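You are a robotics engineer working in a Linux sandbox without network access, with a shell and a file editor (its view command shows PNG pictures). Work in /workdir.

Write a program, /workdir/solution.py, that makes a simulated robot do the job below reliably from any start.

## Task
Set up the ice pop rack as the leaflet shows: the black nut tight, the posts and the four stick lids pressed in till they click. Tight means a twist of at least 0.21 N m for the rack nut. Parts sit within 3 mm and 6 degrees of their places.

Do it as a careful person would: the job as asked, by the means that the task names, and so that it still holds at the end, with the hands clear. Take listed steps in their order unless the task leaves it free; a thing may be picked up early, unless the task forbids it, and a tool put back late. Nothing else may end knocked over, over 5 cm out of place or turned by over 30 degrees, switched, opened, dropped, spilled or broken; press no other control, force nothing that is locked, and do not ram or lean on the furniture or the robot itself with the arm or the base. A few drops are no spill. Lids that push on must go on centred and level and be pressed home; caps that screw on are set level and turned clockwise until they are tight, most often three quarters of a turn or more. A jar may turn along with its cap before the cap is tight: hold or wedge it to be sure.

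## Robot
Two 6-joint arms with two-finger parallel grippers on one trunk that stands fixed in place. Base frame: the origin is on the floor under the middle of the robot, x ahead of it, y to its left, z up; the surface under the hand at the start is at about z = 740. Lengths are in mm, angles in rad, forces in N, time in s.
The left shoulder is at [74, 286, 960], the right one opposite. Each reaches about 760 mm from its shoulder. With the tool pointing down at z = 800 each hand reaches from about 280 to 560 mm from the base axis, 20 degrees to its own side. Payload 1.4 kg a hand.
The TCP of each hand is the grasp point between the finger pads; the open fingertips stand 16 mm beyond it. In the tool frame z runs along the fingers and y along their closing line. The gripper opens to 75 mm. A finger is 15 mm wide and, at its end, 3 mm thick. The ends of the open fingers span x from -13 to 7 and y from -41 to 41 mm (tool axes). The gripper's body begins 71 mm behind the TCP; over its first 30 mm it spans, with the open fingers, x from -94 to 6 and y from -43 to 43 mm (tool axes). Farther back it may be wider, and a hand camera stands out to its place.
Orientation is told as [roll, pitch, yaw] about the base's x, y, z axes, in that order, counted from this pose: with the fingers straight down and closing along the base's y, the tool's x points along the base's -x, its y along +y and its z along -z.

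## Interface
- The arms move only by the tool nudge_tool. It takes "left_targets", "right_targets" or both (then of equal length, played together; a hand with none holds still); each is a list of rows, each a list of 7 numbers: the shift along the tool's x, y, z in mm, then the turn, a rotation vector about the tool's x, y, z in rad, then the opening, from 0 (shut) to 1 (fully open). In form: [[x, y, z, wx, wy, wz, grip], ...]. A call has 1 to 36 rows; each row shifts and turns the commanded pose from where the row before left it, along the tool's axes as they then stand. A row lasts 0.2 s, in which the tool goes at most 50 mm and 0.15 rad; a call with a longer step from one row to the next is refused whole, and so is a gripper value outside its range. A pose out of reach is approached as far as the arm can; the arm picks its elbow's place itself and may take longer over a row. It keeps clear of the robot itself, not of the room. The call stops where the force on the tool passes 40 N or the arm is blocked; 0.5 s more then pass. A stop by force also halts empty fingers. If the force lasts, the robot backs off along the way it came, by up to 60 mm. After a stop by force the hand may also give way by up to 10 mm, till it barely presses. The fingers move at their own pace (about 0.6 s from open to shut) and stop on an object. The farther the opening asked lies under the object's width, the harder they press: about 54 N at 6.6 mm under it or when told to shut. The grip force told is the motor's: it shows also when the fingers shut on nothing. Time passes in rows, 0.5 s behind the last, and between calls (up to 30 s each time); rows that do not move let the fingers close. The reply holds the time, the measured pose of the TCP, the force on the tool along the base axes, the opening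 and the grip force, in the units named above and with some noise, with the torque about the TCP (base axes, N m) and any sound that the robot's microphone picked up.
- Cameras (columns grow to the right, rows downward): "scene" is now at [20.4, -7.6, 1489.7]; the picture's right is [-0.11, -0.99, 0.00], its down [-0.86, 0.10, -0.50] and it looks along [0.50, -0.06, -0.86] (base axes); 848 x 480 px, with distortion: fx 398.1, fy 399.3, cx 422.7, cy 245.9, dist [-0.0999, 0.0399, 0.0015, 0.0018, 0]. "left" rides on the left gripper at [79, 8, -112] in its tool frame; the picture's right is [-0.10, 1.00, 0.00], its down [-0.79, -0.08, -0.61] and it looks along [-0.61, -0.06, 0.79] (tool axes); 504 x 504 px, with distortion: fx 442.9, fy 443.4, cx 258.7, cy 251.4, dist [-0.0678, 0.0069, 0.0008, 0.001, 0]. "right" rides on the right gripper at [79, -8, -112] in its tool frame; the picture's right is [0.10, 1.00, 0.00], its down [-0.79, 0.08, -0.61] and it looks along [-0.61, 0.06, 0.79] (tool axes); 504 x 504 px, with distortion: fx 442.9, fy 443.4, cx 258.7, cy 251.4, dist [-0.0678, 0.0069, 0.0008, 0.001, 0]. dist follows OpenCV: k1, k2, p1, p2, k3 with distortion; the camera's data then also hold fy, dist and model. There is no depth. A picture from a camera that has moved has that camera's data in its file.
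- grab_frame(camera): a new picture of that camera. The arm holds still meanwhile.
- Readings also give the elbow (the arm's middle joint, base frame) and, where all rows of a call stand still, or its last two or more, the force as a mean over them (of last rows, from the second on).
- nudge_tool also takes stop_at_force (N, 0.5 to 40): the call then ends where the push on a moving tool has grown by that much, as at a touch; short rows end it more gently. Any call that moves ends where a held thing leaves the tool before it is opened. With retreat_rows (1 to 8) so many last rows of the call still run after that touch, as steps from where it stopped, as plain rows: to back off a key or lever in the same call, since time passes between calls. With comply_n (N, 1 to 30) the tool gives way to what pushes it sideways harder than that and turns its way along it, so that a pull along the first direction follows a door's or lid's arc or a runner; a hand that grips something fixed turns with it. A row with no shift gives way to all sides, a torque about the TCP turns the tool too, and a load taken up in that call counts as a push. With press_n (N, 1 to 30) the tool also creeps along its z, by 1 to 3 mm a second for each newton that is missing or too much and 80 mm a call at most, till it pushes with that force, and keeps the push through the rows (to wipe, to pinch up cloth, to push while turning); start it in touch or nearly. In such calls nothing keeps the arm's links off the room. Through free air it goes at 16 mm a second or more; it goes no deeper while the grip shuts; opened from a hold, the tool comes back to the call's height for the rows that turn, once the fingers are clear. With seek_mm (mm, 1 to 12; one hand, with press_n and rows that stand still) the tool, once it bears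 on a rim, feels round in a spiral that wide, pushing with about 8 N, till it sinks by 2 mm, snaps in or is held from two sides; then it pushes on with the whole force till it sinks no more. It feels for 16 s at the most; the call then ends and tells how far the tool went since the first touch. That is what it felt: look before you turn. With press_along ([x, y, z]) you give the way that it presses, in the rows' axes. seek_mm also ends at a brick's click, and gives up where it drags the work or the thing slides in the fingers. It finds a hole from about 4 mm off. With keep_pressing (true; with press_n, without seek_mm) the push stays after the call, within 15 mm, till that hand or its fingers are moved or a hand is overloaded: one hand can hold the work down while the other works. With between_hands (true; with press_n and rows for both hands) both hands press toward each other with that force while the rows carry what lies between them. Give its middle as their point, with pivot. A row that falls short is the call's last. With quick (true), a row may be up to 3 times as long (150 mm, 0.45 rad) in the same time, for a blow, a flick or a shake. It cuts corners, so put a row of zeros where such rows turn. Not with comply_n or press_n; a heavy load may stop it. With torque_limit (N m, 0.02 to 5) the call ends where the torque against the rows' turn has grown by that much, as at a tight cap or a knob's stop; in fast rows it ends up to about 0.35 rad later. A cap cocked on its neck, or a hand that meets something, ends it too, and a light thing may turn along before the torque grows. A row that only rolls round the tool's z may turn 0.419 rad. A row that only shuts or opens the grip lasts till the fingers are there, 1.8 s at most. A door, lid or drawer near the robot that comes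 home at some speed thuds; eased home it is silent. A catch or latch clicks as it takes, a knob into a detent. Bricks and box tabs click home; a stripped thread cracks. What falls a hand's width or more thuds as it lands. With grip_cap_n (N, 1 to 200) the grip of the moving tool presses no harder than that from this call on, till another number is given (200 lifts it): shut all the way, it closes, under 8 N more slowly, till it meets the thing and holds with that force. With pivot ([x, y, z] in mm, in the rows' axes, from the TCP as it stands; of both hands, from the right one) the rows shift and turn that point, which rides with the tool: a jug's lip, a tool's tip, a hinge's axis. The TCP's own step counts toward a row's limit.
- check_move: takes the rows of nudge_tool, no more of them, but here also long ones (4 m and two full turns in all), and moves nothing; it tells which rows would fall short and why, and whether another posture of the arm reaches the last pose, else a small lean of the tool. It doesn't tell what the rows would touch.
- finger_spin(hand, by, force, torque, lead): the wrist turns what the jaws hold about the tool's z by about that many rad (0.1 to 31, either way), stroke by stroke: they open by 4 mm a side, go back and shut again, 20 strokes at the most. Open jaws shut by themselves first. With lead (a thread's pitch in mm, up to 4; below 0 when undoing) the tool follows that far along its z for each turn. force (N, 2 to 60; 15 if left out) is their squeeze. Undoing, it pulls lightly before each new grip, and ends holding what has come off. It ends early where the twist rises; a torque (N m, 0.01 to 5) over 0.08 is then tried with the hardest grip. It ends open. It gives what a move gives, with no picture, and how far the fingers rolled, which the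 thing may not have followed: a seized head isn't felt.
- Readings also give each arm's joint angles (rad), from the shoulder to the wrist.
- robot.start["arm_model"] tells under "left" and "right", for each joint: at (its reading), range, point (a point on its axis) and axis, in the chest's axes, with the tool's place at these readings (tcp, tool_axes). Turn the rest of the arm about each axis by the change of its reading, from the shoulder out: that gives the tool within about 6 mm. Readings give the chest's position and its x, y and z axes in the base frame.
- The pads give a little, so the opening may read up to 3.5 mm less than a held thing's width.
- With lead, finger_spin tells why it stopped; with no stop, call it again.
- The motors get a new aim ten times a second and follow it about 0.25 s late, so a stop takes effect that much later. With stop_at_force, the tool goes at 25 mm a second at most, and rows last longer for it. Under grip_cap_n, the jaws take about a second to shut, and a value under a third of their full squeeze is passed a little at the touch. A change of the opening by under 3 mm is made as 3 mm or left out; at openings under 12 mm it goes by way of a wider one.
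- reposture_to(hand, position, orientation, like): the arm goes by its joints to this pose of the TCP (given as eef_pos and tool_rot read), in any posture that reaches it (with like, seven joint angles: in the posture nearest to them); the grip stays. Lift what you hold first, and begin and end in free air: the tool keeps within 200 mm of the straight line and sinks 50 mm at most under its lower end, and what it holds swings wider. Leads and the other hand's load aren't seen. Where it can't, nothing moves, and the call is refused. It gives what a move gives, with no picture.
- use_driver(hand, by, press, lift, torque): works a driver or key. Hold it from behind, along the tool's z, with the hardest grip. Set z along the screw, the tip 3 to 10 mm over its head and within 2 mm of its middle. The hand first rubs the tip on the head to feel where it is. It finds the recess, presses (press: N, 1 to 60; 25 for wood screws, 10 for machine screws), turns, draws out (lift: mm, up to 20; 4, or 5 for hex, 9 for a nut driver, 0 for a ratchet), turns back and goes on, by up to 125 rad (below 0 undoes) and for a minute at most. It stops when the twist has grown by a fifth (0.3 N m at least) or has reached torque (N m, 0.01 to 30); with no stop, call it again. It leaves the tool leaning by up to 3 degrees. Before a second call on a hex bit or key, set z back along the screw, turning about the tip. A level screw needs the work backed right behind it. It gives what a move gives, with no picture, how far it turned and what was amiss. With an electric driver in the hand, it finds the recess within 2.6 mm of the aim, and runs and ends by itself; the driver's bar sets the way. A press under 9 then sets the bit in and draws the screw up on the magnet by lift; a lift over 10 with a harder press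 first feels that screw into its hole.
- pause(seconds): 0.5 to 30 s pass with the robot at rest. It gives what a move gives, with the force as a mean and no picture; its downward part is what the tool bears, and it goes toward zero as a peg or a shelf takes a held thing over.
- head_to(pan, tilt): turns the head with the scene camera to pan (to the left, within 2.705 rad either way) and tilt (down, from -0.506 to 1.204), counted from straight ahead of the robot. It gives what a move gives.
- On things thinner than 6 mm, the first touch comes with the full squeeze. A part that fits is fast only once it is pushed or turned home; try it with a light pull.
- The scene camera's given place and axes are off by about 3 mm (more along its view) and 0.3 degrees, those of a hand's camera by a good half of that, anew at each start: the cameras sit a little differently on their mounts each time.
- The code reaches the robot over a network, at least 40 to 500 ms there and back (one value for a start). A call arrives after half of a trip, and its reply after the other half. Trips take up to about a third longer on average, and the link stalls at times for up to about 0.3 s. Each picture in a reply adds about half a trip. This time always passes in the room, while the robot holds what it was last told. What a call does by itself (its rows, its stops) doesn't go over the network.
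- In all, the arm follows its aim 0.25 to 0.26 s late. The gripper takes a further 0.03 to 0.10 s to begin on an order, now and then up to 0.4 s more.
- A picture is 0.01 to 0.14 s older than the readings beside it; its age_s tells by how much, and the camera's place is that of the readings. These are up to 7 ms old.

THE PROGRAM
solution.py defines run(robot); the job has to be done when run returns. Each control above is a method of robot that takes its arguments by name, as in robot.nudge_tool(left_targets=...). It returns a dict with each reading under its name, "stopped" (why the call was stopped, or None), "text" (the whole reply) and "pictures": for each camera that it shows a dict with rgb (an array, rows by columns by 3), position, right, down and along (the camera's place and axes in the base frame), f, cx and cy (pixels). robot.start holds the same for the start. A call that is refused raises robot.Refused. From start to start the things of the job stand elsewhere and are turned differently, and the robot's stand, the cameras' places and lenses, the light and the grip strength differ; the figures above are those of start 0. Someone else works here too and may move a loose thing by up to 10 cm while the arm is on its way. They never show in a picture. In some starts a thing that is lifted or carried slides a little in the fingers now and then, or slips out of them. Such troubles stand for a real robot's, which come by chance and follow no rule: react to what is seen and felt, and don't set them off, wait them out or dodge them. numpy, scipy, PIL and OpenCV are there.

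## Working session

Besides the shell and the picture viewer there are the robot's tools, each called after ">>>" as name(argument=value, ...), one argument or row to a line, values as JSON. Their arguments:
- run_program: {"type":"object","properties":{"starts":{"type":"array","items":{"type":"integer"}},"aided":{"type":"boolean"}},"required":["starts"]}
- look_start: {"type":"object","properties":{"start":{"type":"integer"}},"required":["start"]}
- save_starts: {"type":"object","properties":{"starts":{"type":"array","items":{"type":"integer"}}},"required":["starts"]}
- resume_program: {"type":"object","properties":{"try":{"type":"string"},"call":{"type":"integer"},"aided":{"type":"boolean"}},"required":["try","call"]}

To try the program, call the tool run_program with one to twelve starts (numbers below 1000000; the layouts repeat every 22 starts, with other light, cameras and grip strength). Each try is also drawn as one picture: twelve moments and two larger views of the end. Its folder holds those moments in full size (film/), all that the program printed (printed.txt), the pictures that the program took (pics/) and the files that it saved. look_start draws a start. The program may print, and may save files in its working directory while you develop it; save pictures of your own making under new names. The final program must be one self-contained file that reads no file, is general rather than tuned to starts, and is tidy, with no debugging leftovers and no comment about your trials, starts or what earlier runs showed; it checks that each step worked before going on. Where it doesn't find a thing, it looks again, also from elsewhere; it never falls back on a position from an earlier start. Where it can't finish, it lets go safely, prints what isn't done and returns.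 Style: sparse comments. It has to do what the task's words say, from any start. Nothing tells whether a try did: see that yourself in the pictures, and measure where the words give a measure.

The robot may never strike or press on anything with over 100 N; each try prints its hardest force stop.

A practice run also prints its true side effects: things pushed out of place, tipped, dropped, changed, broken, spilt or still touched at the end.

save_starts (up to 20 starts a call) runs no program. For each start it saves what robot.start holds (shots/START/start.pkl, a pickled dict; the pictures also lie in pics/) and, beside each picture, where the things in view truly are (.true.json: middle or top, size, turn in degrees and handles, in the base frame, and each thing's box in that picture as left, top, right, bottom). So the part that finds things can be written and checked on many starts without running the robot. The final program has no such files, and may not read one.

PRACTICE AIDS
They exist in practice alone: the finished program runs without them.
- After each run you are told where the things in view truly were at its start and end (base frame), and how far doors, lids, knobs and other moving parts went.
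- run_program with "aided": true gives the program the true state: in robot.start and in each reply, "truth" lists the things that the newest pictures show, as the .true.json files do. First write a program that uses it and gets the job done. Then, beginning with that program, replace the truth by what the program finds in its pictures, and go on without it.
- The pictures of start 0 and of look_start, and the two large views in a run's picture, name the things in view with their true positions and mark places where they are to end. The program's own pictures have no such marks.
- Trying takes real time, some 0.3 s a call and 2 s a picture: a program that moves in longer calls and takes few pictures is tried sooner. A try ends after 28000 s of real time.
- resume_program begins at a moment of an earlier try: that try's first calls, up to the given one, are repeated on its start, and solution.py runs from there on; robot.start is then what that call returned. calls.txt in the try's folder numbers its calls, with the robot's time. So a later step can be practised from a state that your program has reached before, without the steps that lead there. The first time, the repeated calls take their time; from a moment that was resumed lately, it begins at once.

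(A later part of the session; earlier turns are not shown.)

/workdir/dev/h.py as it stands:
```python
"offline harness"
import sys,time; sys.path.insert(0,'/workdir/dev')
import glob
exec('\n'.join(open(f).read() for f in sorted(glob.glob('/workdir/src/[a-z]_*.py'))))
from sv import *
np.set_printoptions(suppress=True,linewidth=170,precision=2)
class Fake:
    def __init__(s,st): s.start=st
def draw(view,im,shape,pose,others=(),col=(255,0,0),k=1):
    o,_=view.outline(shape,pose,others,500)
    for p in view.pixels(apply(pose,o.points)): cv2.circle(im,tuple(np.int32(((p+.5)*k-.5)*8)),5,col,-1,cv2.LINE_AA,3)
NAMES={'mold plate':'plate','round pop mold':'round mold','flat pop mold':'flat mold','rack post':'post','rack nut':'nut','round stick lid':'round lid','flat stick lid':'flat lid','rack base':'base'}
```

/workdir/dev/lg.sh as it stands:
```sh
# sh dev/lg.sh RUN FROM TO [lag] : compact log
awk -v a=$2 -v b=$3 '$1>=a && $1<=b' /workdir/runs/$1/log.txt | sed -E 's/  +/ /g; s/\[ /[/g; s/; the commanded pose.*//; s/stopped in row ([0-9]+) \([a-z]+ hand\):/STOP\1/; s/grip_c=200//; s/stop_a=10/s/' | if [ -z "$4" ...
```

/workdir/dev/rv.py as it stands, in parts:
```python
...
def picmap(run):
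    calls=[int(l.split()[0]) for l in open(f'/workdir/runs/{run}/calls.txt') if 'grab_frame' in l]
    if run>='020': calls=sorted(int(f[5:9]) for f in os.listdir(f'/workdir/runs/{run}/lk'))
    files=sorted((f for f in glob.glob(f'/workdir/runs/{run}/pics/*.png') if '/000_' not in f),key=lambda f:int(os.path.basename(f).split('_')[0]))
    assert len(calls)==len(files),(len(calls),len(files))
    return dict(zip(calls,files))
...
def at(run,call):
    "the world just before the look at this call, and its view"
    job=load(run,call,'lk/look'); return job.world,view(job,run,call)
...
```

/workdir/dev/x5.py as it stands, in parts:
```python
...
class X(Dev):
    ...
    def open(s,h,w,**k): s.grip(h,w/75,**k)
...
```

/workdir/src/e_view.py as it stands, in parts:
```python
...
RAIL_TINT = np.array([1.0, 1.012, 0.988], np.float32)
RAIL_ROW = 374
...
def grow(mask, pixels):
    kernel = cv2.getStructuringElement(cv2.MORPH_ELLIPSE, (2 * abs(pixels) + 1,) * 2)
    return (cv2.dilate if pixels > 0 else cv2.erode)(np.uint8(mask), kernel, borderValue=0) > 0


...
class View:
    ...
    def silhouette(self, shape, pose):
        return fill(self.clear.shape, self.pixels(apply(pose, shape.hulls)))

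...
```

```bash
cd /workdir/dev; cat > /tmp/col.py <<'EOF'
import sys; sys.path.insert(0,'/workdir/dev')
from rv import *
import matplotlib
EOF
python /tmp/col.py; cat sv.py | head -50; cat v5.py; cat par.sh
```

```text
import pickle,glob,cv2,numpy as np
def survey(s):
    st,log=pickle.load(open(glob.glob(f'/workdir/runs/01[01]_start{s}/survey.pkl')[0],'rb'))
    for p in list(st['pictures'].values())+[l['pic'] for l in log]: p['rgb']=cv2.imdecode(p['rgb'],1)
    return st,log
def truths(s):
    st,log=survey(s); out={}
    for tr in [st['truth']]+[l['truth'] for l in log]:
        for t in (tr['things'] if isinstance(tr,dict) else tr): out[t['name'],tuple(t['centre'])]=t
    return sorted(out.values(),key=lambda t:t['name'])
def sheet(ims,cols,path,size=None):
    if size: ims=[cv2.resize(i,(size,size),interpolation=cv2.INTER_AREA) for i in ims]
    ims=list(ims)+[np.zeros_like(ims[0])]*(-len(ims)%cols)
    cv2.imwrite(path,np.vstack([np.hstack(ims[i:i+cols]) for i in range(0,len(ims),cols)])[...,::-1])
from v2 import *
import v2
def evaluate(s):
    t0=time.time(); w,views=load(s); out=[]
    for kind in ('base','mold board','lid board','plate'):
        if not w.find_flat(kind,views): out.append('NO '+kind)
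    if not w.all('base'): return w,views,out
    w.digest(views,w.things)

    for kind in TINTS: w.find(kind,views)
    if len(w.all('post'))!=2 or max(lean(t.pose) for t in w.all('post'))>.1: out.append('POSTS')
    ps=w.all('post'); w.things=[t for t in w.things if t not in ps]; w.things+=ps[:1]; w.find_loose_posts(views); out+=['LYING %s'%t.middle() for t in w.all('post') if lean(t.pose)>.2]; w.things=[t for t in w.things if t.kind!='post']
    T=[t for t in truths(s) if t['name'] not in('ice pop rack leaflet','plate rest','rack post') and NAMES.get(t['name'],t['name']) in SHAPES]
    b=w.all('base')[0]; tb=[t for t in T if t['name']=='rack base'][0]
    A=shift(*tb['centre'][:2],0)@spin(Z,(rad(tb['yaw'])-np.arctan2(b.pose[1,0],b.pose[0,0])+np.pi/2)%np.pi-np.pi/2)@shift(*-b.middle()[:2],0)
    left=list(w.things); errs=[]
    for t in T:
        k=NAMES.get(t['name'],t['name']); c=[(norm(apply(A,x.middle())-t['centre']),i) for i,x in enumerate(left) if x.kind==k]
        if not c or min(c)[0]>30: out.append(f'MISS {k} {t["centre"]} {t["tilt"]}'); continue
        x=left.pop(min(c)[1]); e=apply(A,x.middle())-t['centre']; dt=np.degrees(lean(x.pose))-t['tilt']; errs.append(norm(e))
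        if norm(e)>9 or abs(dt)>5: out.append(f'{k} e{e.round(0)} tilt{dt:.0f} n{sum(x in v.used for v in views)}')
    out+=[f'EXTRA {x.kind} {x.middle().round()}' for x in left]
    return w,views,[f'{time.time()-t0:.0f}s med {np.median(errs):.1f}']+out
if __name__=='__main__':
    for s in map(int,sys.argv[1:]):
        w,views,out=evaluate(s); print(s,'; '.join(out),flush=True)
    if len(sys.argv)==2: show(w,views)
export OMP_NUM_THREADS=1 OPENBLAS_NUM_THREADS=1
python $1 0 1 2 3 4 5 6 7 8 9 > o0.txt 2>&1 & python $1 10 11 12 13 14 15 16 17 18 19 > o1.txt 2>&1; wait; cat o0.txt o1.txtTraceback (most recent call last):
  File "/tmp/col.py", line 3, in <module>
    import matplotlib
ModuleNotFoundError: No module named 'matplotlib'
```

```bash
cd /workdir/dev; cat > /tmp/col.py <<'EOF'
import sys; sys.path.insert(0,'/workdir/dev')
from rv import *
import collections
def gather(run,name,step=1):
    data=collections.defaultdict(list)
    for c,f in list(picmap(run).items())[12::step]:
        if name not in f: continue
        w,v=at(run,c)
        rgb=np.float32(v.rgb)/255; rail=rgb[RAIL_ROW+66:,150:400].mean((0,1)); bal=np.minimum(rgb*RAIL_TINT*rail.mean()/rail,1)
        for t in w.things:
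            if t.kind in ('round lid','flat lid','round mold','flat mold') and t.holder in (None,v.arm):
                fit=w.fit(v,t)
                if fit.share>0.8 and fit.score>0.4:
                    m=grow(v.silhouette(t.shape,fit.pose),-2)&v.clear
                    data[t.kind].append(np.c_[rgb[m],bal[m]])
    return {k:np.vstack(a) for k,a in data.items()}
out={}
for run,name,step in (('027_start114','left',1),('021_start49','right',3),('026_start21','right',3)):
    if not os.path.isdir(f'/workdir/runs/{run}/lk'): continue
    d=gather(run,name,step); out[run]=d
    for k,a in d.items():
        hsv=cv2.cvtColor(a[None,:,3:].copy(),cv2.COLOR_RGB2HSV)[0]
        print(run,k,len(a))
        for lo,hi in ((0,.3),(.3,.45),(.45,.6),(.6,.7),(.7,.8),(.8,.87),(.87,.93),(.93,.97),(.97,1.01)):
            m=(a[:,1]>=lo)&(a[:,1]<hi)
            if m.sum()>60: print('  G',lo,hi,m.sum(),'raw',np.median(a[m,:3],0)*255,'hue',np.percentile(hsv[m,0],[10,50,90]).round(),'sat',np.percentile(hsv[m,1],[10,50,90]))
pickle.dump(out,open('/tmp/col.pkl','wb'))
EOF
time python /tmp/col.py
```

```text
027_start114 round lid 17473
  G 0.45 0.6 364 raw [162. 137.  49.] hue [45. 47. 50.] sat [0.53 0.69 0.79]
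  G 0.6 0.7 614 raw [194.  169.   57.5] hue [47. 49. 51.] sat [0.56 0.69 0.78]
  G 0.7 0.8 1024 raw [217. 192.  64.] hue [49. 50. 53.] sat [0.56 0.69 0.77]
  G 0.8 0.87 1047 raw [235. 213.  70.] hue [50. 52. 55.] sat [0.56 0.69 0.79]
  G 0.87 0.93 1424 raw [247. 230.  78.] hue [52. 55. 57.] sat [0.54 0.67 0.77]
  G 0.93 0.97 1464 raw [253. 243.  86.] hue [56. 57. 59.] sat [0.5  0.64 0.75]
  G 0.97 1.01 11521 raw [255. 255. 130.] hue [59. 61. 64.] sat [0.2  0.47 0.63]
027_start114 flat mold 49213
  G 0 0.3 2243 raw [11. 67. 66.] hue [180. 183. 184.] sat [0.72 0.84 1.  ]
  G 0.3 0.45 4170 raw [22. 92. 91.] hue [181. 183. 184.] sat [0.67 0.78 0.84]
  G 0.45 0.6 2916 raw [ 42. 134. 133.] hue [182. 183. 185.] sat [0.64 0.71 0.76]
  G 0.6 0.7 2297 raw [ 60. 167. 168.] hue [183. 184. 192.] sat [0.55 0.67 0.71]
  G 0.7 0.8 3791 raw [ 74. 193. 196.] hue [183. 186. 190.] sat [0.53 0.65 0.67]
  G 0.8 0.87 4360 raw [ 89. 212. 216.] hue [183. 186. 189.] sat [0.51 0.61 0.65]
  G 0.87 0.93 2724 raw [111. 229. 228.] hue [182. 185. 188.] sat [0.22 0.55 0.62]
  G 0.93 0.97 3117 raw [137. 243. 241.] hue [184. 185. 188.] sat [0.2  0.47 0.56]
  G 0.97 1.01 23595 raw [158. 255. 255.] hue [181. 182. 186.] sat [0.16 0.39 0.46]
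027_start114 round mold 55026
  G 0 0.3 2569 raw [128.  57.  68.] hue [346. 348. 349.] sat [0.48 0.55 0.62]
  G 0.3 0.45 4801 raw [177.  97. 112.] hue [345. 346. 347.] sat [0.39 0.46 0.49]
  G 0.45 0.6 5035 raw [214. 134. 150.] hue [337. 345. 347.] sat [0.3  0.38 0.43]
  G 0.6 0.7 3395 raw [236. 163. 182.] hue [334. 339. 347.] sat [0.25 0.3  0.34]
  G 0.7 0.8 3589 raw [249. 193. 208.] hue [308. 334. 347.] sat [0.15 0.2  0.27]
  G 0.8 0.87 7308 raw [255. 217. 237.] hue [294. 308. 333.] sat [0.12 0.14 0.17]
  G 0.87 0.93 14047 raw [255. 229. 249.] hue [285. 289. 310.] sat [0.08 0.11 0.13]
  G 0.93 0.97 4450 raw [255. 242. 255.] hue [268. 279. 284.] sat [0.04 0.06 0.07]
  G 0.97 1.01 9832 raw [255. 255. 255.] hue [204. 207. 256.] sat [0.02 0.02 0.03]
027_start114 flat lid 462
  G 0.7 0.8 233 raw [253. 191.  74.] hue [36. 39. 41.] sat [0.65 0.69 0.74]
  G 0.8 0.87 72 raw [255.  213.   89.5] hue [42. 45. 47.] sat [0.58 0.63 0.67]
021_start49 flat mold 21359
  G 0 0.3 2735 raw [16. 63. 58.] hue [175. 180. 182.] sat [0.66 0.75 0.8 ]
  G 0.3 0.45 2278 raw [30. 97. 92.] hue [181. 182. 184.] sat [0.61 0.72 0.74]
  G 0.45 0.6 1626 raw [ 50. 131. 124.] hue [181. 183. 184.] sat [0.57 0.67 0.7 ]
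  G 0.6 0.7 1279 raw [ 79. 168. 162.] hue [181. 184. 185.] sat [0.5  0.56 0.65]
  G 0.7 0.8 7095 raw [102. 198. 191.] hue [182. 183. 186.] sat [0.49 0.52 0.54]
  G 0.8 0.87 6346 raw [114. 207. 200.] hue [182. 185. 187.] sat [0.45 0.49 0.53]
021_start49 round lid 20926
  G 0 0.3 1371 raw [80. 70. 25.] hue [44. 49. 52.] sat [0.6  0.65 0.78]
  G 0.3 0.45 5263 raw [118.  97.  29.] hue [42. 46. 50.] sat [0.65 0.74 0.82]
  G 0.45 0.6 3748 raw [157. 129.  31.] hue [44. 47. 49.] sat [0.63 0.79 0.84]
  G 0.6 0.7 2332 raw [193. 167.  49.] hue [47. 50. 52.] sat [0.59 0.73 0.82]
  G 0.7 0.8 3889 raw [216. 193.  56.] hue [48. 53. 54.] sat [0.61 0.72 0.79]
  G 0.8 0.87 2754 raw [236. 213.  77.] hue [52. 54. 55.] sat [0.45 0.64 0.74]
  G 0.87 0.93 1302 raw [250. 227. 120.] hue [52. 54. 55.] sat [0.28 0.47 0.61]
  G 0.93 0.97 262 raw [255. 241. 148.] hue [57. 58. 60.] sat [0.32 0.35 0.41]
021_start49 flat lid 7195
  G 0 0.3 1806 raw [115.  62.  26.] hue [23. 24. 26.] sat [0.7  0.75 0.85]
  G 0.3 0.45 2788 raw [164.  89.  32.] hue [25. 27. 29.] sat [0.74 0.78 0.83]
  G 0.45 0.6 2400 raw [203. 133.  50.] hue [31. 33. 35.] sat [0.63 0.72 0.77]
  G 0.6 0.7 200 raw [217. 159.  72.] hue [33. 37. 39.] sat [0.52 0.64 0.66]
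real	0m16.841s
user	0m16.435s
sys	0m0.502s
```

```bash
cd /workdir; cat src/g_plan.py
```

```text
# ---------------------------------------------------------------- planning

APPROACH, HOVER = 60.0, 10.0

# Where the jaws may close on a part: turn of the closing line, width, height on the part's axis,
# how far the fingertips reach past that, and a cost.
ALONG, ACROSS = 0.0, np.pi / 2
GRIPS = {
    "post": [(ALONG, 17.6, 48, 8, 0), (ALONG, 17.6, 60, 8, 0), (ALONG, 17.6, 70, 8, 0.4)]
    + [(ALONG, 17.6, height, 4, 1) for height in (25, 60)],
    "nut": [(ALONG, 29, 15, 8, 0), (ALONG, 29, 16, 4, 1), (ALONG, 29, 10, 6, 1.5)],
    "round mold": [(ALONG, 40, 83, 8, 0), (ALONG, 40, 84, 4, 1.5), (ALONG, 30.3, 50, 6, 1), (ALONG, 27, 20, 6, 1.5)],
    "flat mold": [(ALONG, 47.4, 83, 8, 0), (ACROSS, 30, 83, 8, 0), (ALONG, 47.4, 84, 4, 1.5), (ACROSS, 30, 84, 4, 1.5),
                  (ALONG, 37.6, 50, 5, 1), (ACROSS, 20.5, 50, 8, 1),
                  (ALONG, 35.3, 20, 4, 1.5), (ACROSS, 17.8, 20, 8, 1.5)],
    "round lid": [(ALONG, 14, height, 5, 0) for height in (24, 32, 41)]
    + [(ALONG, 6.2, -22, 8, 1), (ALONG, 6.2, -36, 4, 2)],
    "flat lid": [(ACROSS, 8, height, 5, 0) for height in (24, 32, 41)]
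    + [(ALONG, 17.8, height, 5, 0.7) for height in (24, 32, 41)]
    + [(ALONG, 10, -22, 8, 1), (ALONG, 10, -36, 4, 2), (ACROSS, 3, -24, 8, 2)],
}
# The cost of seeing a part only from its end, which hides how it leans.
END_ON = {"post": 5, "round mold": 1.5, "flat mold": 1.5, "round lid": 5, "flat lid": 3}
# Crooked ways of coming at a part, which the closing jaws then turn into line.
SKEWS = about(PAD, twist(np.transpose(lattice([0], [0], [0], [0, -0.42, 0.42], [0], [0, -0.42, 0.42]))))

Grasps = namedtuple("Grasps", "poses widths costs")


class Berth(namedtuple("Berth", "host local gates stall cost")):
    """A pose in which a part may be let go: on a host thing, or on the table."""

    @property
    def pose(self):
        return self.host.pose @ self.local if self.host else self.local

    @property
    def hover(self):
        return self.gates[0] + HOVER + 6

    def holds(self, thing):
        """Whether the part is in this berth, if only loosely."""
        x, y, z = apply(inv(self.pose), thing.middle()) - thing.shape.middle
        return np.hypot(x, y) < 9 and z < self.gates[0] - 2 and lean(inv(self.pose) @ thing.place()) < rad(20)


def seat_berth(rack, kind, x, cost=0.0):
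    seat = SEATS[kind]
    return Berth(rack, shift(x, 0, seat.z + seat.drop), seat.gates, seat.stall, cost)


FINISHED = rack_shape([(kind, x) for kind, seat in SEATS.items() for x in seat.xs])


def symmetries(kind):
    count = 24 if is_round(kind) else 2
    return spin(Z, np.arange(count) * 2 * np.pi / count)


def pinch(turn, height, pitch, past):
    """The tool's pose in a part's frame when the fingertips reach so far past a point on the part's axis."""
    return spin(Z, turn) @ shift(z=height) @ spin(Y, pitch) @ DOWN @ shift(z=past - FINGER[0, 0])


def plate_grasps():
    """Through its holes, at its end, or across its width; a shallow grip stays above its underside."""
    lengthwise, crosswise = (-ACROSS, ACROSS), (0, np.pi)
    for x, width, turns, shallow, cost in ((80, 23, lengthwise, False, 0), (135.3, 41.5, lengthwise, False, 1.5),
                                           (40, 56, crosswise, False, 2), (120, 56, crosswise, False, 3),
                                           (80, 23, lengthwise, True, 4)):
        for turn in turns:
            for pitch in 0.145 * np.arange(-6, 7):
                past = 1.5 - 8 * abs(np.sin(pitch)) if shallow else 5
                costs = np.r_[cost + abs(abs(pitch) - 0.4), np.full(len(SKEWS) - 1, np.inf)]
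                yield shift(x=x) @ pinch(turn, 2.5, pitch, past), width, costs


def part_grasps(kind):
    shape = SHAPES[kind]
    for turn, width, height, past, cost in GRIPS[kind]:
        others = np.array([not b.z0 < height < b.z1 for b in shape.blocks if not b.hole])
        jaws = [carry(shift(z=-np.arange(0.0, 50, 12)), hand_balls(width + play)).reshape(-1, 4) for play in (14, 26)]
        for pitch in rad(np.arange(-150, 151, 10)):
            pose = pinch(turn, height, pitch, past)
            closed = shape.clearance(carry(pose, hand_balls(width)))[others]
            if closed.min() > 0.8 and shape.clearance(carry(pose, jaws[0])).min() > 2:
                crooked = np.where(shape.clearance(carry(pose @ SKEWS[1:], jaws[1])).min(-1) > 2, 14, np.inf)
                end_on = abs(unit(apply(pose, CAMERA) - shape.middle)[Z]) > np.cos(rad(18))
                yield pose, width, cost + 0.5 * min(pitch**2, 3) + end_on * END_ON.get(kind, 0) + np.r_[0, crooked]


@cache
def grasps(kind):
    """The ways to hold a part, each in all its symmetric forms and with a cost for each skew."""
    poses, widths, costs = map(np.array, zip(*(plate_grasps() if kind == "plate" else part_grasps(kind))))
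    return Grasps(symmetries(kind) @ poses[:, None], widths, costs)


def awkwardness(kind, grasp):
    """The cost of seating a part so: a click needs the soft wrist near its axis, and the nut a view from above."""
    if kind == "nut":
        return 24 * np.maximum(0.5 - unit(apply(grasp, CAMERA))[..., Z], 0)
    return (kind in CLICKING) * (norm(apply(grasp, WRIST - [0, 0, WRIST_DROP])[..., :2], axis=-1) / 70) ** 2


def rate(arm, space, tools, width, lift, play=7.0, reserve=1):
    """What it costs to come to these tool poses with the jaws play mm wider than width, and to lift from them.

    With reserve, some room is kept for a part that will not lie in the hand quite as planned.
    """
    costs = np.full(len(tools), np.inf)
    lifts = shift(z=lift + np.zeros(len(tools)))
    q = arm.rough_joints(np.array([tools, tools @ shift(z=-APPROACH), lifts @ tools]))
    room = slack(q).min(0)
    hands = (np.vstack([hand_balls(width + play) - [0, 0, back, 0] for back in (0, 12, 32)]),
             hand_balls(OPEN) + [0, 0, 0, 3], hand_balls(width))
    usable = np.nonzero(room > 0.035 * (1 + reserve))[0]
    for k in np.array_split(usable, len(usable) // 400 + 1) if len(usable) else ():
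        balls = np.concatenate([arm.balls(joints[k], hand) for joints, hand in zip(q, hands)], 1)
        for margin, cost in ((1.5 * reserve - 1, 2.5), (3, 0.6), (6, 0.0)):
            free = space.gap(balls, margin) > min(margin, 3)
            k, balls = k[free], balls[free]
            costs[k] = cost + 5 * np.maximum(0.3 - room[k], 0) + 0.25 * np.maximum(14 - off_platform(balls), 0)
    return costs


def free_spots(world, space, radius):
    x, y = lattice(np.arange(max(world.rack.middle()[X] - 130, 250), world.rack.middle()[X] + 220, 45),
                   world.rack.middle()[Y] + np.arange(-600, 601, 45))
    points = np.c_[x, y, np.full(len(x), TABLE)]
    centres = np.vstack([ring(r) for r in np.arange(radius - 20, 0, -35)] + [[0, 0]])
    disc = np.c_[centres, np.full(centres.shape, (21, 20))]
    return points[space.gap(carry(shift(*points.T), disc), 5) > 0]


class Plan:
    """The cheapest way to take a part to a berth, regrasping it on the way if need be."""

    def __init__(self, world, thing, taboo, finished=False):
        self.world, self.thing, self.taboo = world, thing, taboo
        self.space, self.grasps = world.space([thing], FINISHED if finished else None), grasps(thing.kind)
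        start, lift = thing.grounded()[None], np.array([self.lift()])
        self.picks = np.array([self.table(start, lift, 0.65, skew)[0] for skew in range(len(SKEWS))])
        self.cost = np.inf

    def solve(self, goal, spare=(), aside=False):
        """With aside, the part is only to be put out of the way, where it can be fetched later."""
        self.berths, self.aside = [goal], aside
        if np.isinf(self.picks.min()):
            return self
        self.tables = self.berth_tables([goal]) + awkwardness(self.thing.kind, self.grasps.poses[:, 0])
        self.untried = [lambda: list(spare), self.stands, self.beds]
        if aside:
            self.space = self.world.space([self.thing], FINISHED)
        for enough in (6, 12, 0):
            self.widen()
            total = self.picks + self.onward()[..., None]
            self.cost = total.min()
            if self.cost < enough:
                break
        k, a, c, s = np.unravel_index(total.argmin(), total.shape)
        self.arm, self.grasp, self.width = self.world.arms[a], self.grasps.poses[c, s], self.grasps.widths[c]
        self.skew = int(k)
        return self

    def widen(self):
        """Takes in the next sort of berths, and reckons the cost of going on from each berth."""
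        more = self.untried.pop(0)()
        self.berths += more
        self.tables = np.concatenate([self.tables, self.berth_tables(more)])
        costs = np.array([berth.cost for berth in self.berths])
        self.to_go = np.r_[0, np.full(len(costs) - 1, np.inf)]
        for _ in range(4):
            self.to_go[1:] = ((self.tables + self.onward()).min((1, 2)) + costs)[1:]
        if self.aside:
            on_rack = [berth.host is self.world.rack for berth in self.berths]
            self.to_go = np.where(on_rack, np.inf, np.minimum(self.to_go, costs + 20) / 2)

    def onward(self):
        """The cost of getting to the goal, by the arm and the grasp that hold the part."""
        return (self.tables + self.to_go[:, None, None]).min(0)

    def tool(self):
        return self.thing.grounded() @ self.grasp @ SKEWS[self.skew]

    def lift(self):
        """How far the part has to rise to come free."""
        if "lid" in self.thing.kind and lean(self.thing.pose) < 0.5:
            return 57 + HOVER
        return 76 + HOVER if self.thing.middle()[Z] > TABLE + 56 and "mold" in self.thing.kind else 25.0

    def table(self, poses, lifts, slant, skew=0):
        """Costs by pose, arm, grasp and symmetric form; slant limits how far the closing line dips."""
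        forms, own = self.grasps.poses @ SKEWS[skew], self.grasps.costs[:, skew] / 2
        dips = np.einsum("nk,cskj->ncsj", np.float32(poses[:, Z, :3]), np.float32(forms[..., :3, Y:3]))
        fair = (np.abs(dips[..., 0]) < slant) & (dips[..., 1] < 0.2) & np.isfinite(own)[:, None]
        costs = np.full((len(poses), 2, *fair.shape[1:]), np.inf, np.float32)
        for a, arm in enumerate(self.world.arms):
            near = norm(poses[:, :3, 3] - shoulder(arm.side), axis=1) < 850
            for width in set(self.grasps.widths):
                n, c, s = np.nonzero(fair & near[:, None, None] & (self.grasps.widths == width)[:, None])
                if len(n):
                    costs[n, a, c, s] = (self.rate(arm, poses[n] @ forms[c, s], width + 12 * (skew > 0), lifts[n])
                                         + own[c] + 2 * np.abs(dips[n, c, s, 0]))
        return costs

    def rate(self, arm, tools, width, lift, reserve=1):
        costs = rate(arm, self.space, tools, width, lift, reserve=reserve)
        for failed_arm, failed in self.taboo:
            distance, angle = apart(failed, tools)
            costs += (failed_arm is arm) * 2.5 * np.exp(-(distance / 30) ** 2 - (angle / 0.3) ** 2)
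        return costs

    def berth_tables(self, berths):
        poses = np.array([berth.pose for berth in berths]).reshape(-1, 4, 4)
        return self.table(poses, np.array([berth.hover + 4 for berth in berths]), 0.1).min(-1)

    def table_berths(self, rest, turns, radius, cost):
        kind, spots = self.thing.kind, free_spots(self.world, self.space, radius)
        spots = spots[::len(spots) // 30 + 1]
        costs = cost + self.world.brink(spots) + lean(rest) * is_round(kind)
        if self.aside:
            costs += np.maximum(200 - norm(spots - self.thing.middle(), axis=1), 0) / 25
        rest = shift(*apply(rest, self.thing.shape.middle) * [-1, -1, 0]) @ rest
        return [Berth(None, shift(*spot) @ spin(Z, turn) @ rest, (5,), 7, cost)
                for spot, cost in zip(spots, costs) for turn in headings(kind, rest, turns)]

    def stands(self):
        """Berths that leave the part upright."""
        kind, world = self.thing.kind, self.world
        if kind in ("nut", "round mold", "flat mold"):
            return self.table_berths(np.eye(4), 8, 45, 3)
        berths = [Berth(host, local, (depth,), 4, 3.5 + world.brink((host.pose @ local)[:3, 3]))
                  for host, local, depth in world.holders(kind)]
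        return [berth for berth in berths if not world.in_the_way(self.thing.shape, berth.pose, self.thing)]

    def beds(self):
        """Berths that leave the part lying; a nut that is upside down rocks the last bit of the way by itself."""
        kind = self.thing.kind
        if kind == "plate":
            return []
        rest = max((rest for rest in rests(kind) if lean(rest) < 2.6), key=lambda rest: lean(rest) + abs(rest[Z, X]))
        if kind == "nut" and lean(self.thing.place()) > 2.6:
            rest = on_plane(kind, spin(Y, rad(15)) @ rest)
        return self.table_berths(rest, 12, 62, 4.5)

    def berth_for(self):
        """The best berth for the part as the arm really holds it, turned to suit; and whether it is the goal."""
        thing, forms = self.thing, symmetries(self.thing.kind)
        usable = np.nonzero(np.isfinite(self.to_go))[0]
        tools = np.array([self.berths[k].pose for k in usable])[:, None] @ forms @ inv(thing.pose)
        lifts = np.repeat([self.berths[k].hover for k in usable], len(forms))
        costs = self.rate(self.arm, tools.reshape(-1, 4, 4), self.width, lifts, 0).reshape(len(usable), -1)
        travel = norm(self.arm.rough_joints(tools) - self.arm.q, axis=-1)
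        costs += np.where(np.abs(tools[..., Z, Y]) < 0.3, 0.2 * travel, np.inf)
        costs += np.where(usable, self.to_go[usable], awkwardness(thing.kind, inv(thing.pose)))[:, None]
        if np.isinf(costs.min()) and self.untried:
            self.widen()
            return self.berth_for()
        if np.isinf(costs.min()):
            raise Setback(f"there is no place for the {thing.kind} as it is held")
        k, s = np.unravel_index(costs.argmin(), costs.shape)
        berth = self.berths[usable[k]]
        return berth._replace(local=berth.local @ forms[s]), usable[k] == 0
```

```bash
cd /workdir; W=165 sh dev/lg.sh 027_start103 568 650
```

```text
568 1237.3 - l 4 at [468.6 -268.8 879.7] F [-0.8 2.4 0.9] Tz 0.00 w 15.4 held [479. -273.2 852.1] s 
569 1240.6 - l 11 at [478.1 -270.4 874.6] F [0.5 -0.7 0.6] Tz -0.01 w 15.4 held [490.9 -277. 848.5] s STOP11 the force on the tool changed by as much as was asked
570 1241.7 - l 1 at [477.8 -270.9 873.9] F [-1.5 2.8 0.9] Tz 0.00 w 15.4 held [490.4 -277.4 847.7] 
571 1241.7 tracked [-0.6 -0. -0.5] [1. 14.7 0.3]
571 1241.7 look 0.6s flat lid 0.86 d7.1;
572 1245.8 - l 9 at [466.7 -267. 882.4] F [-0.3 1.5 0.8] Tz 0.00 w 15.4 held [476.3 -271.3 857.9] 
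573 1246.9 - l 1 at [467.9 -267.9 884.6] F [-2.2 2.4 1.5] Tz -0.02 w 15.4 held [477.8 -272.5 860.2] 
574 1248.0 - l 1 at [467.9 -268.4 883.3] F [-1.1 3.6 1. ] Tz 0.03 w 15.4 held [477.9 -272.7 858.9] 
575 1249.2 - l 1 at [467.7 -267. 881.7] F [0.5 -0.6 -0.3] Tz 0.00 w 15.4 held [477.5 -271.1 857.2] 
576 1251.0 - l 4 at [468.7 -267.8 875.8] F [-1.2 0.4 0.8] Tz 0.02 w 15.4 held [478.5 -272.1 851.4] s 
577 1253.9 - l 11 at [469.9 -267.8 855.2] F [-0.8 -1.2 1.5] Tz -0.02 w 15.4 held [480.5 -272.9 831.3] s STOP10 the force on the tool changed by as much as was asked
578 1255.5 - l 3 at [471.6 -267.3 856.5] F [1. -0.9 -0.7] Tz 0.04 w 15.4 held [482.2 -272.5 832.6] 
579 1257.5 - l 5 at [469.1 -271.4 882.9] F [-1.5 2.1 0.8] Tz 0.00 w 15.4 held [479.2 -275.3 858.5] 
580 1258.9 - l 1 at [467.3 -269.8 880.9] F [-1.9 2.2 0.3] Tz -0.03 w 15.4 held [477.3 -273.5 856.4] 
581 1260.0 - l 1 at [468. -271.2 885.2] F [0.1 0.9 -0.6] Tz -0.03 w 15.4 held [478.1 -274.9 860.7] 
582 1261.1 - l 1 at [468.1 -271.2 885.2] F [-0.7 0.1 0.3] Tz -0.02 w 15.4 held [478.2 -275.1 860.8] 
583 1263.0 - l 5 at [468. -270.8 875.9] F [-0.8 2.1 1.1] Tz 0.00 w 15.4 held [478.1 -274.8 851.5] s 
584 1265.7 - l 11 at [468.2 -269.9 853.4] F [1. -2.2 0. ] Tz 0.04 w 15.4 held [478.8 -273.8 829.2] s STOP9 the force on the tool changed by as much as was asked
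585 1267.2 - l 3 at [467.7 -269.5 853.3] F [1.2 -1.6 -0.9] Tz -0.02 w 15.4 held [478.2 -273.6 829.1] 
586 1269.4 - l 6 at [470. -267.6 881.3] F [1.1 -1.9 -0.9] Tz 0.02 w 15.4 held [479.6 -272. 856.8] 
587 1270.6 - l 1 at [470.5 -267.8 882.4] F [-0.5 2.8 0.1] Tz -0.01 w 15.4 held [480.2 -272.3 858. ] 
588 1271.7 - l 1 at [471.4 -267.5 884. ] F [1. -2.4 -1.5] Tz 0.02 w 15.4 held [481.1 -272. 859.6] 
589 1272.9 - l 1 at [469.9 -267.1 882.7] F [-0.5 2.4 -0.2] Tz -0.02 w 15.4 held [479.6 -271.7 858.3] 
590 1274.8 - l 4 at [470.8 -267.8 875.7] F [-0.5 1. 0.6] Tz -0.02 w 15.4 held [480.6 -272.4 851.4] s 
591 1277.4 - l 11 at [471.5 -267.2 852.2] F [0.8 1.3 1.2] Tz -0.05 w 15.4 held [481.6 -271.9 827.9] s STOP8 the force on the tool changed by as much as was asked
592 1278.9 - l 3 at [470.6 -267.8 853.2] F [-1.1 3.1 0.6] Tz -0.01 w 15.4 held [480.8 -272.5 828.9] 
593 1281.1 - l 6 at [467.3 -268.4 884. ] F [1.4 -2.1 -1.4] Tz 0.02 w 15.4 held [477.7 -272. 859.6] 
594 1282.2 - l 1 at [466.2 -268.5 882.8] F [-1.2 2. 0.7] Tz 0.02 w 15.4 held [476.3 -272. 858.3] 
595 1283.9 - l 4 at [465.9 -269.1 876. ] F [-0.6 1.2 0.7] Tz -0.02 w 15.4 held [476.1 -272.7 851.6] s 
596 1286.6 - l 11 at [466.3 -268.1 853.3] F [1.9 -2.7 -0.8] Tz 0.00 w 15.4 held [477. -271.7 829.1] s STOP9 the force on the tool changed by as much as was asked
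597 1288.2 - l 3 at [465.6 -268.1 853.4] F [1.1 -2.1 -1.4] Tz 0.02 w 15.4 held [476.2 -271.9 829.1] 
598 1288.2 look 0.6s flat lid 0.81 d2.0;
599 1292.1 - l 8 at [471.4 -270.3 878.2] F [1. -1.4 -1.2] Tz 0.00 w 15.4 held [479.8 -274. 853.7] 
600 1293.6 - l 3 at [471. -272.5 877.1] F [0.3 1. 0.3] Tz -0.02 w 15.4 held [479.3 -276.2 852.6] 
601 1295.4 - l 4 at [471.6 -272.3 876.5] F [0.3 0.5 1.9] Tz 0.02 w 15.4 held [480. -276.6 852.1] s 
602 1298.5 - l 11 at [473.5 -271.2 875.9] F [0.4 -0.1 -0.1] Tz 0.01 w 15.4 held [483.7 -278.2 852.8] s STOP10 the force on the tool changed by as much as was asked
603 1299.7 - l 1 at [472.9 -271.9 876.1] F [0.2 0.6 0.2] Tz 0.02 w 15.4 held [483.1 -278.9 853. ] 
604 1302.6 - l 10 at [470.5 -268.7 878.4] F [-1.7 3.5 1.4] Tz -0.02 w 15.4 held [479.1 -271.3 853.9] 
605 1304.2 - l 3 at [470.4 -267.4 882.7] F [-0.4 0.4 0.2] Tz 0.01 w 15.4 held [479.4 -270.1 858.3] 
606 1305.4 - l 1 at [469.2 -266.5 882.4] F [-1.1 2.1 0.1] Tz -0.07 w 15.4 held [478. -269.3 858. ] 
607 1306.5 - l 1 at [470.6 -267.1 886.3] F [-0.3 2.1 0.4] Tz -0.03 w 15.4 held [479.5 -270.1 861.9] 
608 1308.5 - l 5 at [469.7 -267.4 875.9] F [0.8 -0.7 0.8] Tz 0.03 w 15.4 held [478.8 -270.4 851.5] s 
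609 1311.1 - l 11 at [469.5 -267.9 856.3] F [0.9 -0.5 -0.3] Tz -0.01 w 15.4 held [478.9 -271. 832.1] s STOP8 the force on the tool changed by as much as was asked
610 1312.8 - l 3 at [469.1 -266.8 857.2] F [0.2 1.9 0.9] Tz 0.05 w 15.4 held [478.7 -270.1 833.1] 
611 1315.8 - l 10 at [468.2 -270.3 882.5] F [1.4 -1.9 -0.6] Tz 0.01 w 15.4 held [476.6 -274.5 858.1] 
612 1317.0 - l 1 at [467.4 -270.4 882.1] F [0.7 -1.6 -0.9] Tz 0.02 w 15.4 held [475.8 -274.8 857.8] 
613 1318.2 - l 1 at [468. -270.5 884.6] F [0.3 -0.8 -1.3] Tz 0.00 w 15.4 held [476.3 -275. 860.3] 
614 1319.3 - l 1 at [467.6 -270.7 884.2] F [0.6 0. -1.2] Tz 0.00 w 15.4 held [475.9 -275.2 859.8] 
615 1321.2 - l 5 at [468. -270.8 876.6] F [-0.7 0.5 1.2] Tz 0.00 w 15.4 held [476.3 -275.4 852.3] s 
616 1323.9 - l 11 at [469.8 -270.3 875.9] F [0.3 -0.2 0.5] Tz 0.01 w 15.4 held [479.6 -277. 852.6] s STOP9 the force on the tool changed by as much as was asked
617 1325.4 - l 3 at [469.9 -270.1 875.6] F [-1.3 1.7 0.9] Tz -0.01 w 15.4 held [479.7 -276.8 852.3] 
618 1328.7 - l 12 at [473.7 -272.3 884.7] F [-0.9 1.6 0.9] Tz 0.02 w 15.4 held [482.7 -275.1 860.3] 
619 1329.9 - l 1 at [472.4 -271.2 882.2] F [1.3 -3.2 -1.4] Tz -0.01 w 15.4 held [481.3 -273.7 857.8] 
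620 1331.0 - l 1 at [473. -270. 881.4] F [-1.3 1.3 0.2] Tz -0.01 w 15.4 held [482.1 -272.4 857. ] 
621 1332.2 - l 1 at [472.6 -270.1 881.4] F [1. -1.7 -0.7] Tz 0.01 w 15.4 held [481.6 -272.6 856.9] 
622 1333.9 - l 4 at [473. -270.1 875.9] F [0.2 2.2 1. ] Tz 0.03 w 15.4 held [482. -272.7 851.5] s 
623 1336.7 - l 11 at [473.2 -269.1 855.2] F [-0.4 -2. 0.5] Tz 0.00 w 15.4 held [482.5 -271.9 830.9] s STOP9 the force on the tool changed by as much as was asked
624 1338.2 - l 3 at [472.5 -268.8 857.2] F [1.4 -0.6 0.1] Tz 0.00 w 15.4 held [481.9 -271.8 833. ] 
625 1341.5 - l 12 at [467.9 -267.3 883.1] F [0.7 -0.9 -0.2] Tz -0.01 w 15.4 held [476.1 -272. 858.8] 
626 1342.7 - l 1 at [468.1 -266.1 884.8] F [2.3 -2.6 -0.9] Tz -0.03 w 15.4 held [476.3 -270.8 860.4] 
627 1343.8 - l 1 at [467.5 -265.8 882.9] F [0.7 -0.5 0.2] Tz 0.02 w 15.4 held [475.7 -270.5 858.5] 
628 1345.7 - l 5 at [467.5 -265.9 876.2] F [-0.4 2.2 0.4] Tz 0.00 w 15.4 held [475.7 -270.7 851.8] s 
629 1348.5 - l 11 at [471.3 -264.3 874.3] F [-0.8 -0.2 -0.1] Tz 0.01 w 15.4 held [481.3 -271.2 851.1] s STOP9 the force on the tool changed by as much as was asked
630 1350.1 - l 3 at [470.8 -262.2 872.7] F [1.4 -1.5 -1.1] Tz -0.03 w 15.4 held [480.6 -268.9 849.4] 
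630 1350.1 !! SETBACK the flat lid does not go in
631 1352.6 - l 8 at [471.5 -262.2 960.8] F [-0.3 0.4 -1. ] Tz -0.02 w 15.4 held [481.2 -268.8 937.5] 
632 1352.6 tracked [0.9 0.1 -1.7] [-0.5 11. 0. ]
632 1352.6 look 0.5s flat lid 0.87 d6.5;
632 1352.6 J.put flat lid[476.4 -265.9 936.7] l6 left w18 pitch80 skew0 cost5.6 table[430.1 480.8 758.4] l107 False
633 1363.6 - l 36 at [420.4 503.7 790.4] F [0.2 0.9 0.6] Tz -0.02 w 15.4 held [432.5 481.7 789.5] 
633 1363.6 J.lower left table[430.1 480.8 758.4] l107
634 1365.5 - l 5 at [417.4 502.3 773.9] F [0.2 0.4 0.8] Tz -0.01 w 15.4 held [429.7 480.5 773.7] s 
635 1365.5 look 0.6s flat lid 0.88 d0.2;
636 1368.3 - l 3 at [415.7 503.4 766.8] F [1.6 -0.5 0.8] Tz -0.01 w 15.4 held [428.2 481.5 766.7] 
637 1369.4 - l 1 at [418.1 502.6 765.8] F [-1.8 -0.4 0.6] Tz -0.01 w 15.4 held [430.5 480.7 765.7] 
638 1370.7 - l 1 at [416.7 502.5 765.6] F [0.9 0.8 -0.4] Tz -0.02 w 15.4 held [429.1 480.5 765.6] 
639 1371.9 - l 1 at [418.6 502. 766.7] F [1.3 1.4 -0.6] Tz -0.01 w 15.4 held [430.9 480. 766.5] 
640 1373.8 - l 5 at [418.3 503.9 760.9] F [-0.7 0.1 7.6] Tz 0.03 w 15.4 held [430.7 481.9 760.7] s 
641 1375.3 - l 3 at [419. 504.9 762.6] F [1.4 0.8 -0.6] Tz -0.01 w 15.4 held [431.4 482.9 762.5] 
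642 1376.6 - l 1 at [419.1 504.1 761.9] F [0.3 0.2 -0.2] Tz -0.02 w 25.4 held [431.5 482.1 761.7]  
643 1378.8 - l 6 at [420.9 504. 821.6] F [1.2 0.2 -0.6] Tz -0.02 w 25.4 
643 1378.8 J.scan (352, 3) 2
644 1382.3 - l 12 at [213.5 479.4 988.8] F [1.3 0.6 0.7] Tz 0.00 w 75.0 
645 1389.2 - r 29 at [360.2 -257.1 923.9] F [-0.2 -0.4 0.2] Tz 0.01 w 75.0 
646 1389.2 look 0.1s lid board 0.85 d7.4;
647 1394.0 - r 15 at [362.3 -396.4 981.4] F [-0.6 -0.3 0.1] Tz 0.01 w 75.0 
648 1394.0 look 0.1s base 0.53 d0.5; lid board 0.74 d1.4;
648 1394.0 J.pick flat lid[430. 480.9 758.4] l107 left w18 pitch80 skew0 cost6.3
649 1399.7 - r 17 at [201.2 -490.1 981.7] F [-0.1 0.3 -0.3] Tz 0.06 w 75.0 
650 1403.3 - l 13 at [400.9 528.2 815. ] F [-0.2 -1.1 -0.5] Tz 0.01 w 75.0 
```

```bash
cd /workdir; W=165 sh dev/lg.sh 027_start103 548 568; grep -n "J.put\|J.pick\|SETB" runs/027_start103/log.txt | tail -32 | cut -c1-190; cd dev; python pm.py 027_start103:556:720 >/dev/null 2>&1; cat pm.py
```

```text
548 1196.1 - l 1 at [438. 465.7 771.2] F [1.8 0.9 0.9] Tz -0.03 w 8.9 held [429.6 480.4 758.5] 
549 1197.4 - l 1 at [437.8 465.9 770.9] F [-0.5 0.5 0.5] Tz 0.00 w 17.9 held [429.3 480.6 758.2]  
550 1199.5 - l 6 at [420.5 495.8 817.2] F [-0.6 -1. -0.6] Tz 0.02 w 17.9 
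550 1199.5 J.pick flat lid[429.7 480.7 758.4] l107 left w18 pitch80 skew0 cost5.6
551 1206.5 - l 27 at [404.4 530.4 815.9] F [0.5 -0.4 -0.2] Tz -0.02 w 75.0 
552 1206.5 look 0.1s flat lid 0.93 d2.2;
553 1208.7 - l 1 at [403.7 530.1 814.6] F [0.2 -0.1 -0.8] Tz 0.04 w 32.2  
554 1209.8 - l 1 at [402.4 527.7 816.3] F [0.9 1.2 0.3] Tz -0.01 w 32.2 
555 1212.0 - l 6 at [410.1 512.4 782.6] F [-0.3 -0.3 1.3] Tz 0.01 w 32.2 
556 1213.2 - l 1 at [410.9 512.4 780.1] F [-0.4 -0.5 0.3] Tz 0.01 w 32.2 
557 1215.3 - l 6 at [414.9 505. 762.7] F [-0.2 -0.4 1.2] Tz 0.03 w 32.2 s 
558 1216.8 - l 1 at [415.3 504.6 762.9] F [-0.5 -0.4 -0.5] Tz -0.01 w 15.4  
559 1218.5 - l 4 at [415.2 504.6 786.2] F [-0.9 0.2 -0.8] Tz 0.00 w 15.4 held [429.2 480.2 783.3] 
560 1218.5 look 0.6s flat lid 0.92 d1.5;
560 1218.5 J.put flat lid[430.7 479. 783.6] l107 left w18 pitch80 skew0 cost5.6 lid board[478.5 -273. 804.9] l0 False
562 1229.0 - l 37 at [467.6 -267.1 897.9] F [-1.4 2.2 0.1] Tz -0.02 w 15.4 held [477.7 -271.3 870.3] 
562 1229.0 J.lower left lid board[478.5 -273. 804.9] l0
563 1229.0 look 0.6s flat lid 0.93 d0.1;
564 1232.0 - l 4 at [467.3 -268.8 887.7] F [0.3 0.3 0.3] Tz 0.01 w 15.4 held [477.5 -273.3 860.1] 
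565 1233.2 - l 1 at [468.1 -268.6 884.6] F [-1.7 1.6 0.1] Tz -0.01 w 15.4 held [478.4 -273. 857. ] 
566 1234.4 - l 1 at [468.7 -269.2 887.1] F [-1.4 1.5 -0.1] Tz 0.00 w 15.4 held [479.1 -273.5 859.5] 
567 1235.5 - l 1 at [468. -267.3 884.2] F [1. -1.2 -0.8] Tz 0.02 w 15.4 held [478.2 -271.6 856.6] 
568 1237.3 - l 4 at [468.6 -268.8 879.7] F [-0.8 2.4 0.9] Tz 0.00 w 15.4 held [479. -273.2 852.1] s 
518:416 937.4    J.pick round lid[ 550.2 -376.2  762.5] l110 right w6 pitch120 skew0 cost12.8
529:426 955.5    J.put round lid[ 550.4 -376.9  787.3] l110 right w6 pitch120 skew0 cost12.8 table[ 474.2 -464.9  763.3] l110 False
540:435 973.9    J.pick round lid[ 474.1 -465.   763.2] l110 right w14 pitch80 skew0 cost3.4
551:445 989.5    J.put round lid[ 473.9 -464.2  785.1] l108 right w14 pitch80 skew0 cost3.4 base[469.8  54.3 839.8] l0 False
567:459 1019.0    J.pick round lid[469.9  54.5 837.9] l0 left w14 pitch20 skew0 cost0.5
577:468 1040.0    J.put round lid[469.4  53.3 846.7] l0 left w14 pitch20 skew0 cost0.5 base[469.8  54.6 839.8] l0 True
602:488 1072.7    J.pick flat lid[ 488.  -343.9  805.3] l1 right w8 pitch50 skew0 cost2.9
613:498 1094.2    J.put flat lid[ 490.1 -344.7  871.1] l2 right w8 pitch50 skew0 cost2.9 base[469.8 104.2 839.8] l0 False
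629:512 1120.8    J.pick flat lid[470.  103.8 837.9] l0 left w8 pitch20 skew0 cost0.5
639:521 1140.4    J.put flat lid[471.8 103.9 847.4] l0 left w8 pitch20 skew0 cost0.5 base[470.1 104.2 839.8] l0 True
657:534 1165.4    J.pick flat lid[338.1 -38.8 758.3] l107 left w10 pitch70 skew0 cost11.9
667:543 1182.9    J.put flat lid[338.3 -39.3 782.8] l107 left w10 pitch70 skew0 cost11.9 table[429.8 480.6 758.4] l107 False
676:550 1199.5    J.pick flat lid[429.7 480.7 758.4] l107 left w18 pitch80 skew0 cost5.6
687:560 1218.5    J.put flat lid[430.7 479.  783.6] l107 left w18 pitch80 skew0 cost5.6 lid board[ 478.5 -273.   804.9] l0 False
759:630 1350.1        !! SETBACK the flat lid does not go in
763:632 1352.6    J.put flat lid[ 476.4 -265.9  936.7] l6 left w18 pitch80 skew0 cost5.6 table[430.1 480.8 758.4] l107 False
782:648 1394.0    J.pick flat lid[430.  480.9 758.4] l107 left w18 pitch80 skew0 cost6.3
793:658 1415.1    J.put flat lid[432.1 480.5 783.5] l107 left w18 pitch80 skew0 cost6.3 lid board[ 389.2 -353.1  804.9] l0 False
853:715 1527.5        !! SETBACK the flat lid does not go in
856:717 1530.0    J.put flat lid[ 401.8 -350.8  937.2] l1 left w18 pitch80 skew0 cost6.3 table[430.  481.1 758.4] l107 False
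873:731 1569.0    J.pick flat lid[429.9 481.2 758.4] l107 left w18 pitch80 skew0 cost6.4
885:742 1592.8    J.put flat lid[430.6 480.6 783.9] l107 left w18 pitch80 skew0 cost6.4 lid board[ 389.8 -353.7  804.9] l0 False
947:801 1712.8        !! SETBACK the flat lid does not go in
950:803 1715.4    J.put flat lid[ 409.2 -345.6  931.2] l1 left w18 pitch80 skew0 cost6.4 table[430.  481.4 758.4] l107 False
969:820 1755.7    J.pick flat lid[429.9 481.5 758.4] l107 left w18 pitch80 skew0 cost6.6
980:830 1778.2    J.put flat lid[431.3 480.8 782.8] l107 left w18 pitch80 skew0 cost6.6 lid board[ 374.9 -271.5  804.8] l0 False
1044:892 1902.3        !! SETBACK the flat lid does not go in
1047:894 1904.8    J.put flat lid[ 376.4 -269.1  933.1] l2 left w18 pitch80 skew0 cost6.6 table[474.9 481.7 758.4] l107 False
1064:908 1943.5    J.pick flat lid[474.8 481.7 758.4] l107 left w18 pitch80 skew0 cost6.5
1076:919 1963.8    J.put flat lid[476.9 482.7 782.6] l107 left w18 pitch80 skew0 cost6.5 lid board[ 375.6 -270.3  804.8] l0 False
1088:930 1989.8    J.pick flat lid[ 375.6 -270.3  804.9] l0 right w8 pitch20 skew0 cost0.5
1098:939 2012.8    J.put flat lid[ 376.1 -271.   870.7] l1 right w8 pitch20 skew0 cost0.5 base[ 469.9 -101.1  839.9] l0 True
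"montage of a clean run's own pictures: python pm.py RUN:first:last[:step] ..."
import sys, glob, os, cv2, numpy as np
ims = []
for spec in sys.argv[1:]:
    run, *r = spec.split(':'); r = [int(x) if x else None for x in r]
    files = sorted((f for f in glob.glob(f'/workdir/runs/{run}/pics/*.png') if '/000_' not in f), key=lambda f: int(os.path.basename(f).split('_')[0]))
    calls = [l.split() for l in open(f'/workdir/runs/{run}/calls.txt') if 'grab_frame' in l]
    for k in list(range(len(files)))[slice(*r)]:
        im = cv2.imread(files[k])[:390][::-1, ::-1].copy()
        cv2.putText(im, '%s #%d c%s %ss' % (run[9:], k, calls[k][0], calls[k][1][:-2]), (5, 22), 0, .75, (0, 255, 255), 2); ims.append(im)
cols = 3 if len(ims) <= 6 else 4 if len(ims) <= 16 else 6
while len(ims) % cols: ims.append(0 * ims[0])
m = np.vstack([np.hstack(ims[i:i + cols]) for i in range(0, len(ims), cols)])
k = min(1, 1600 / m.shape[1]); cv2.imwrite('/tmp/m.png', cv2.resize(m, None, fx=k, fy=k, interpolation=cv2.INTER_AREA))
```

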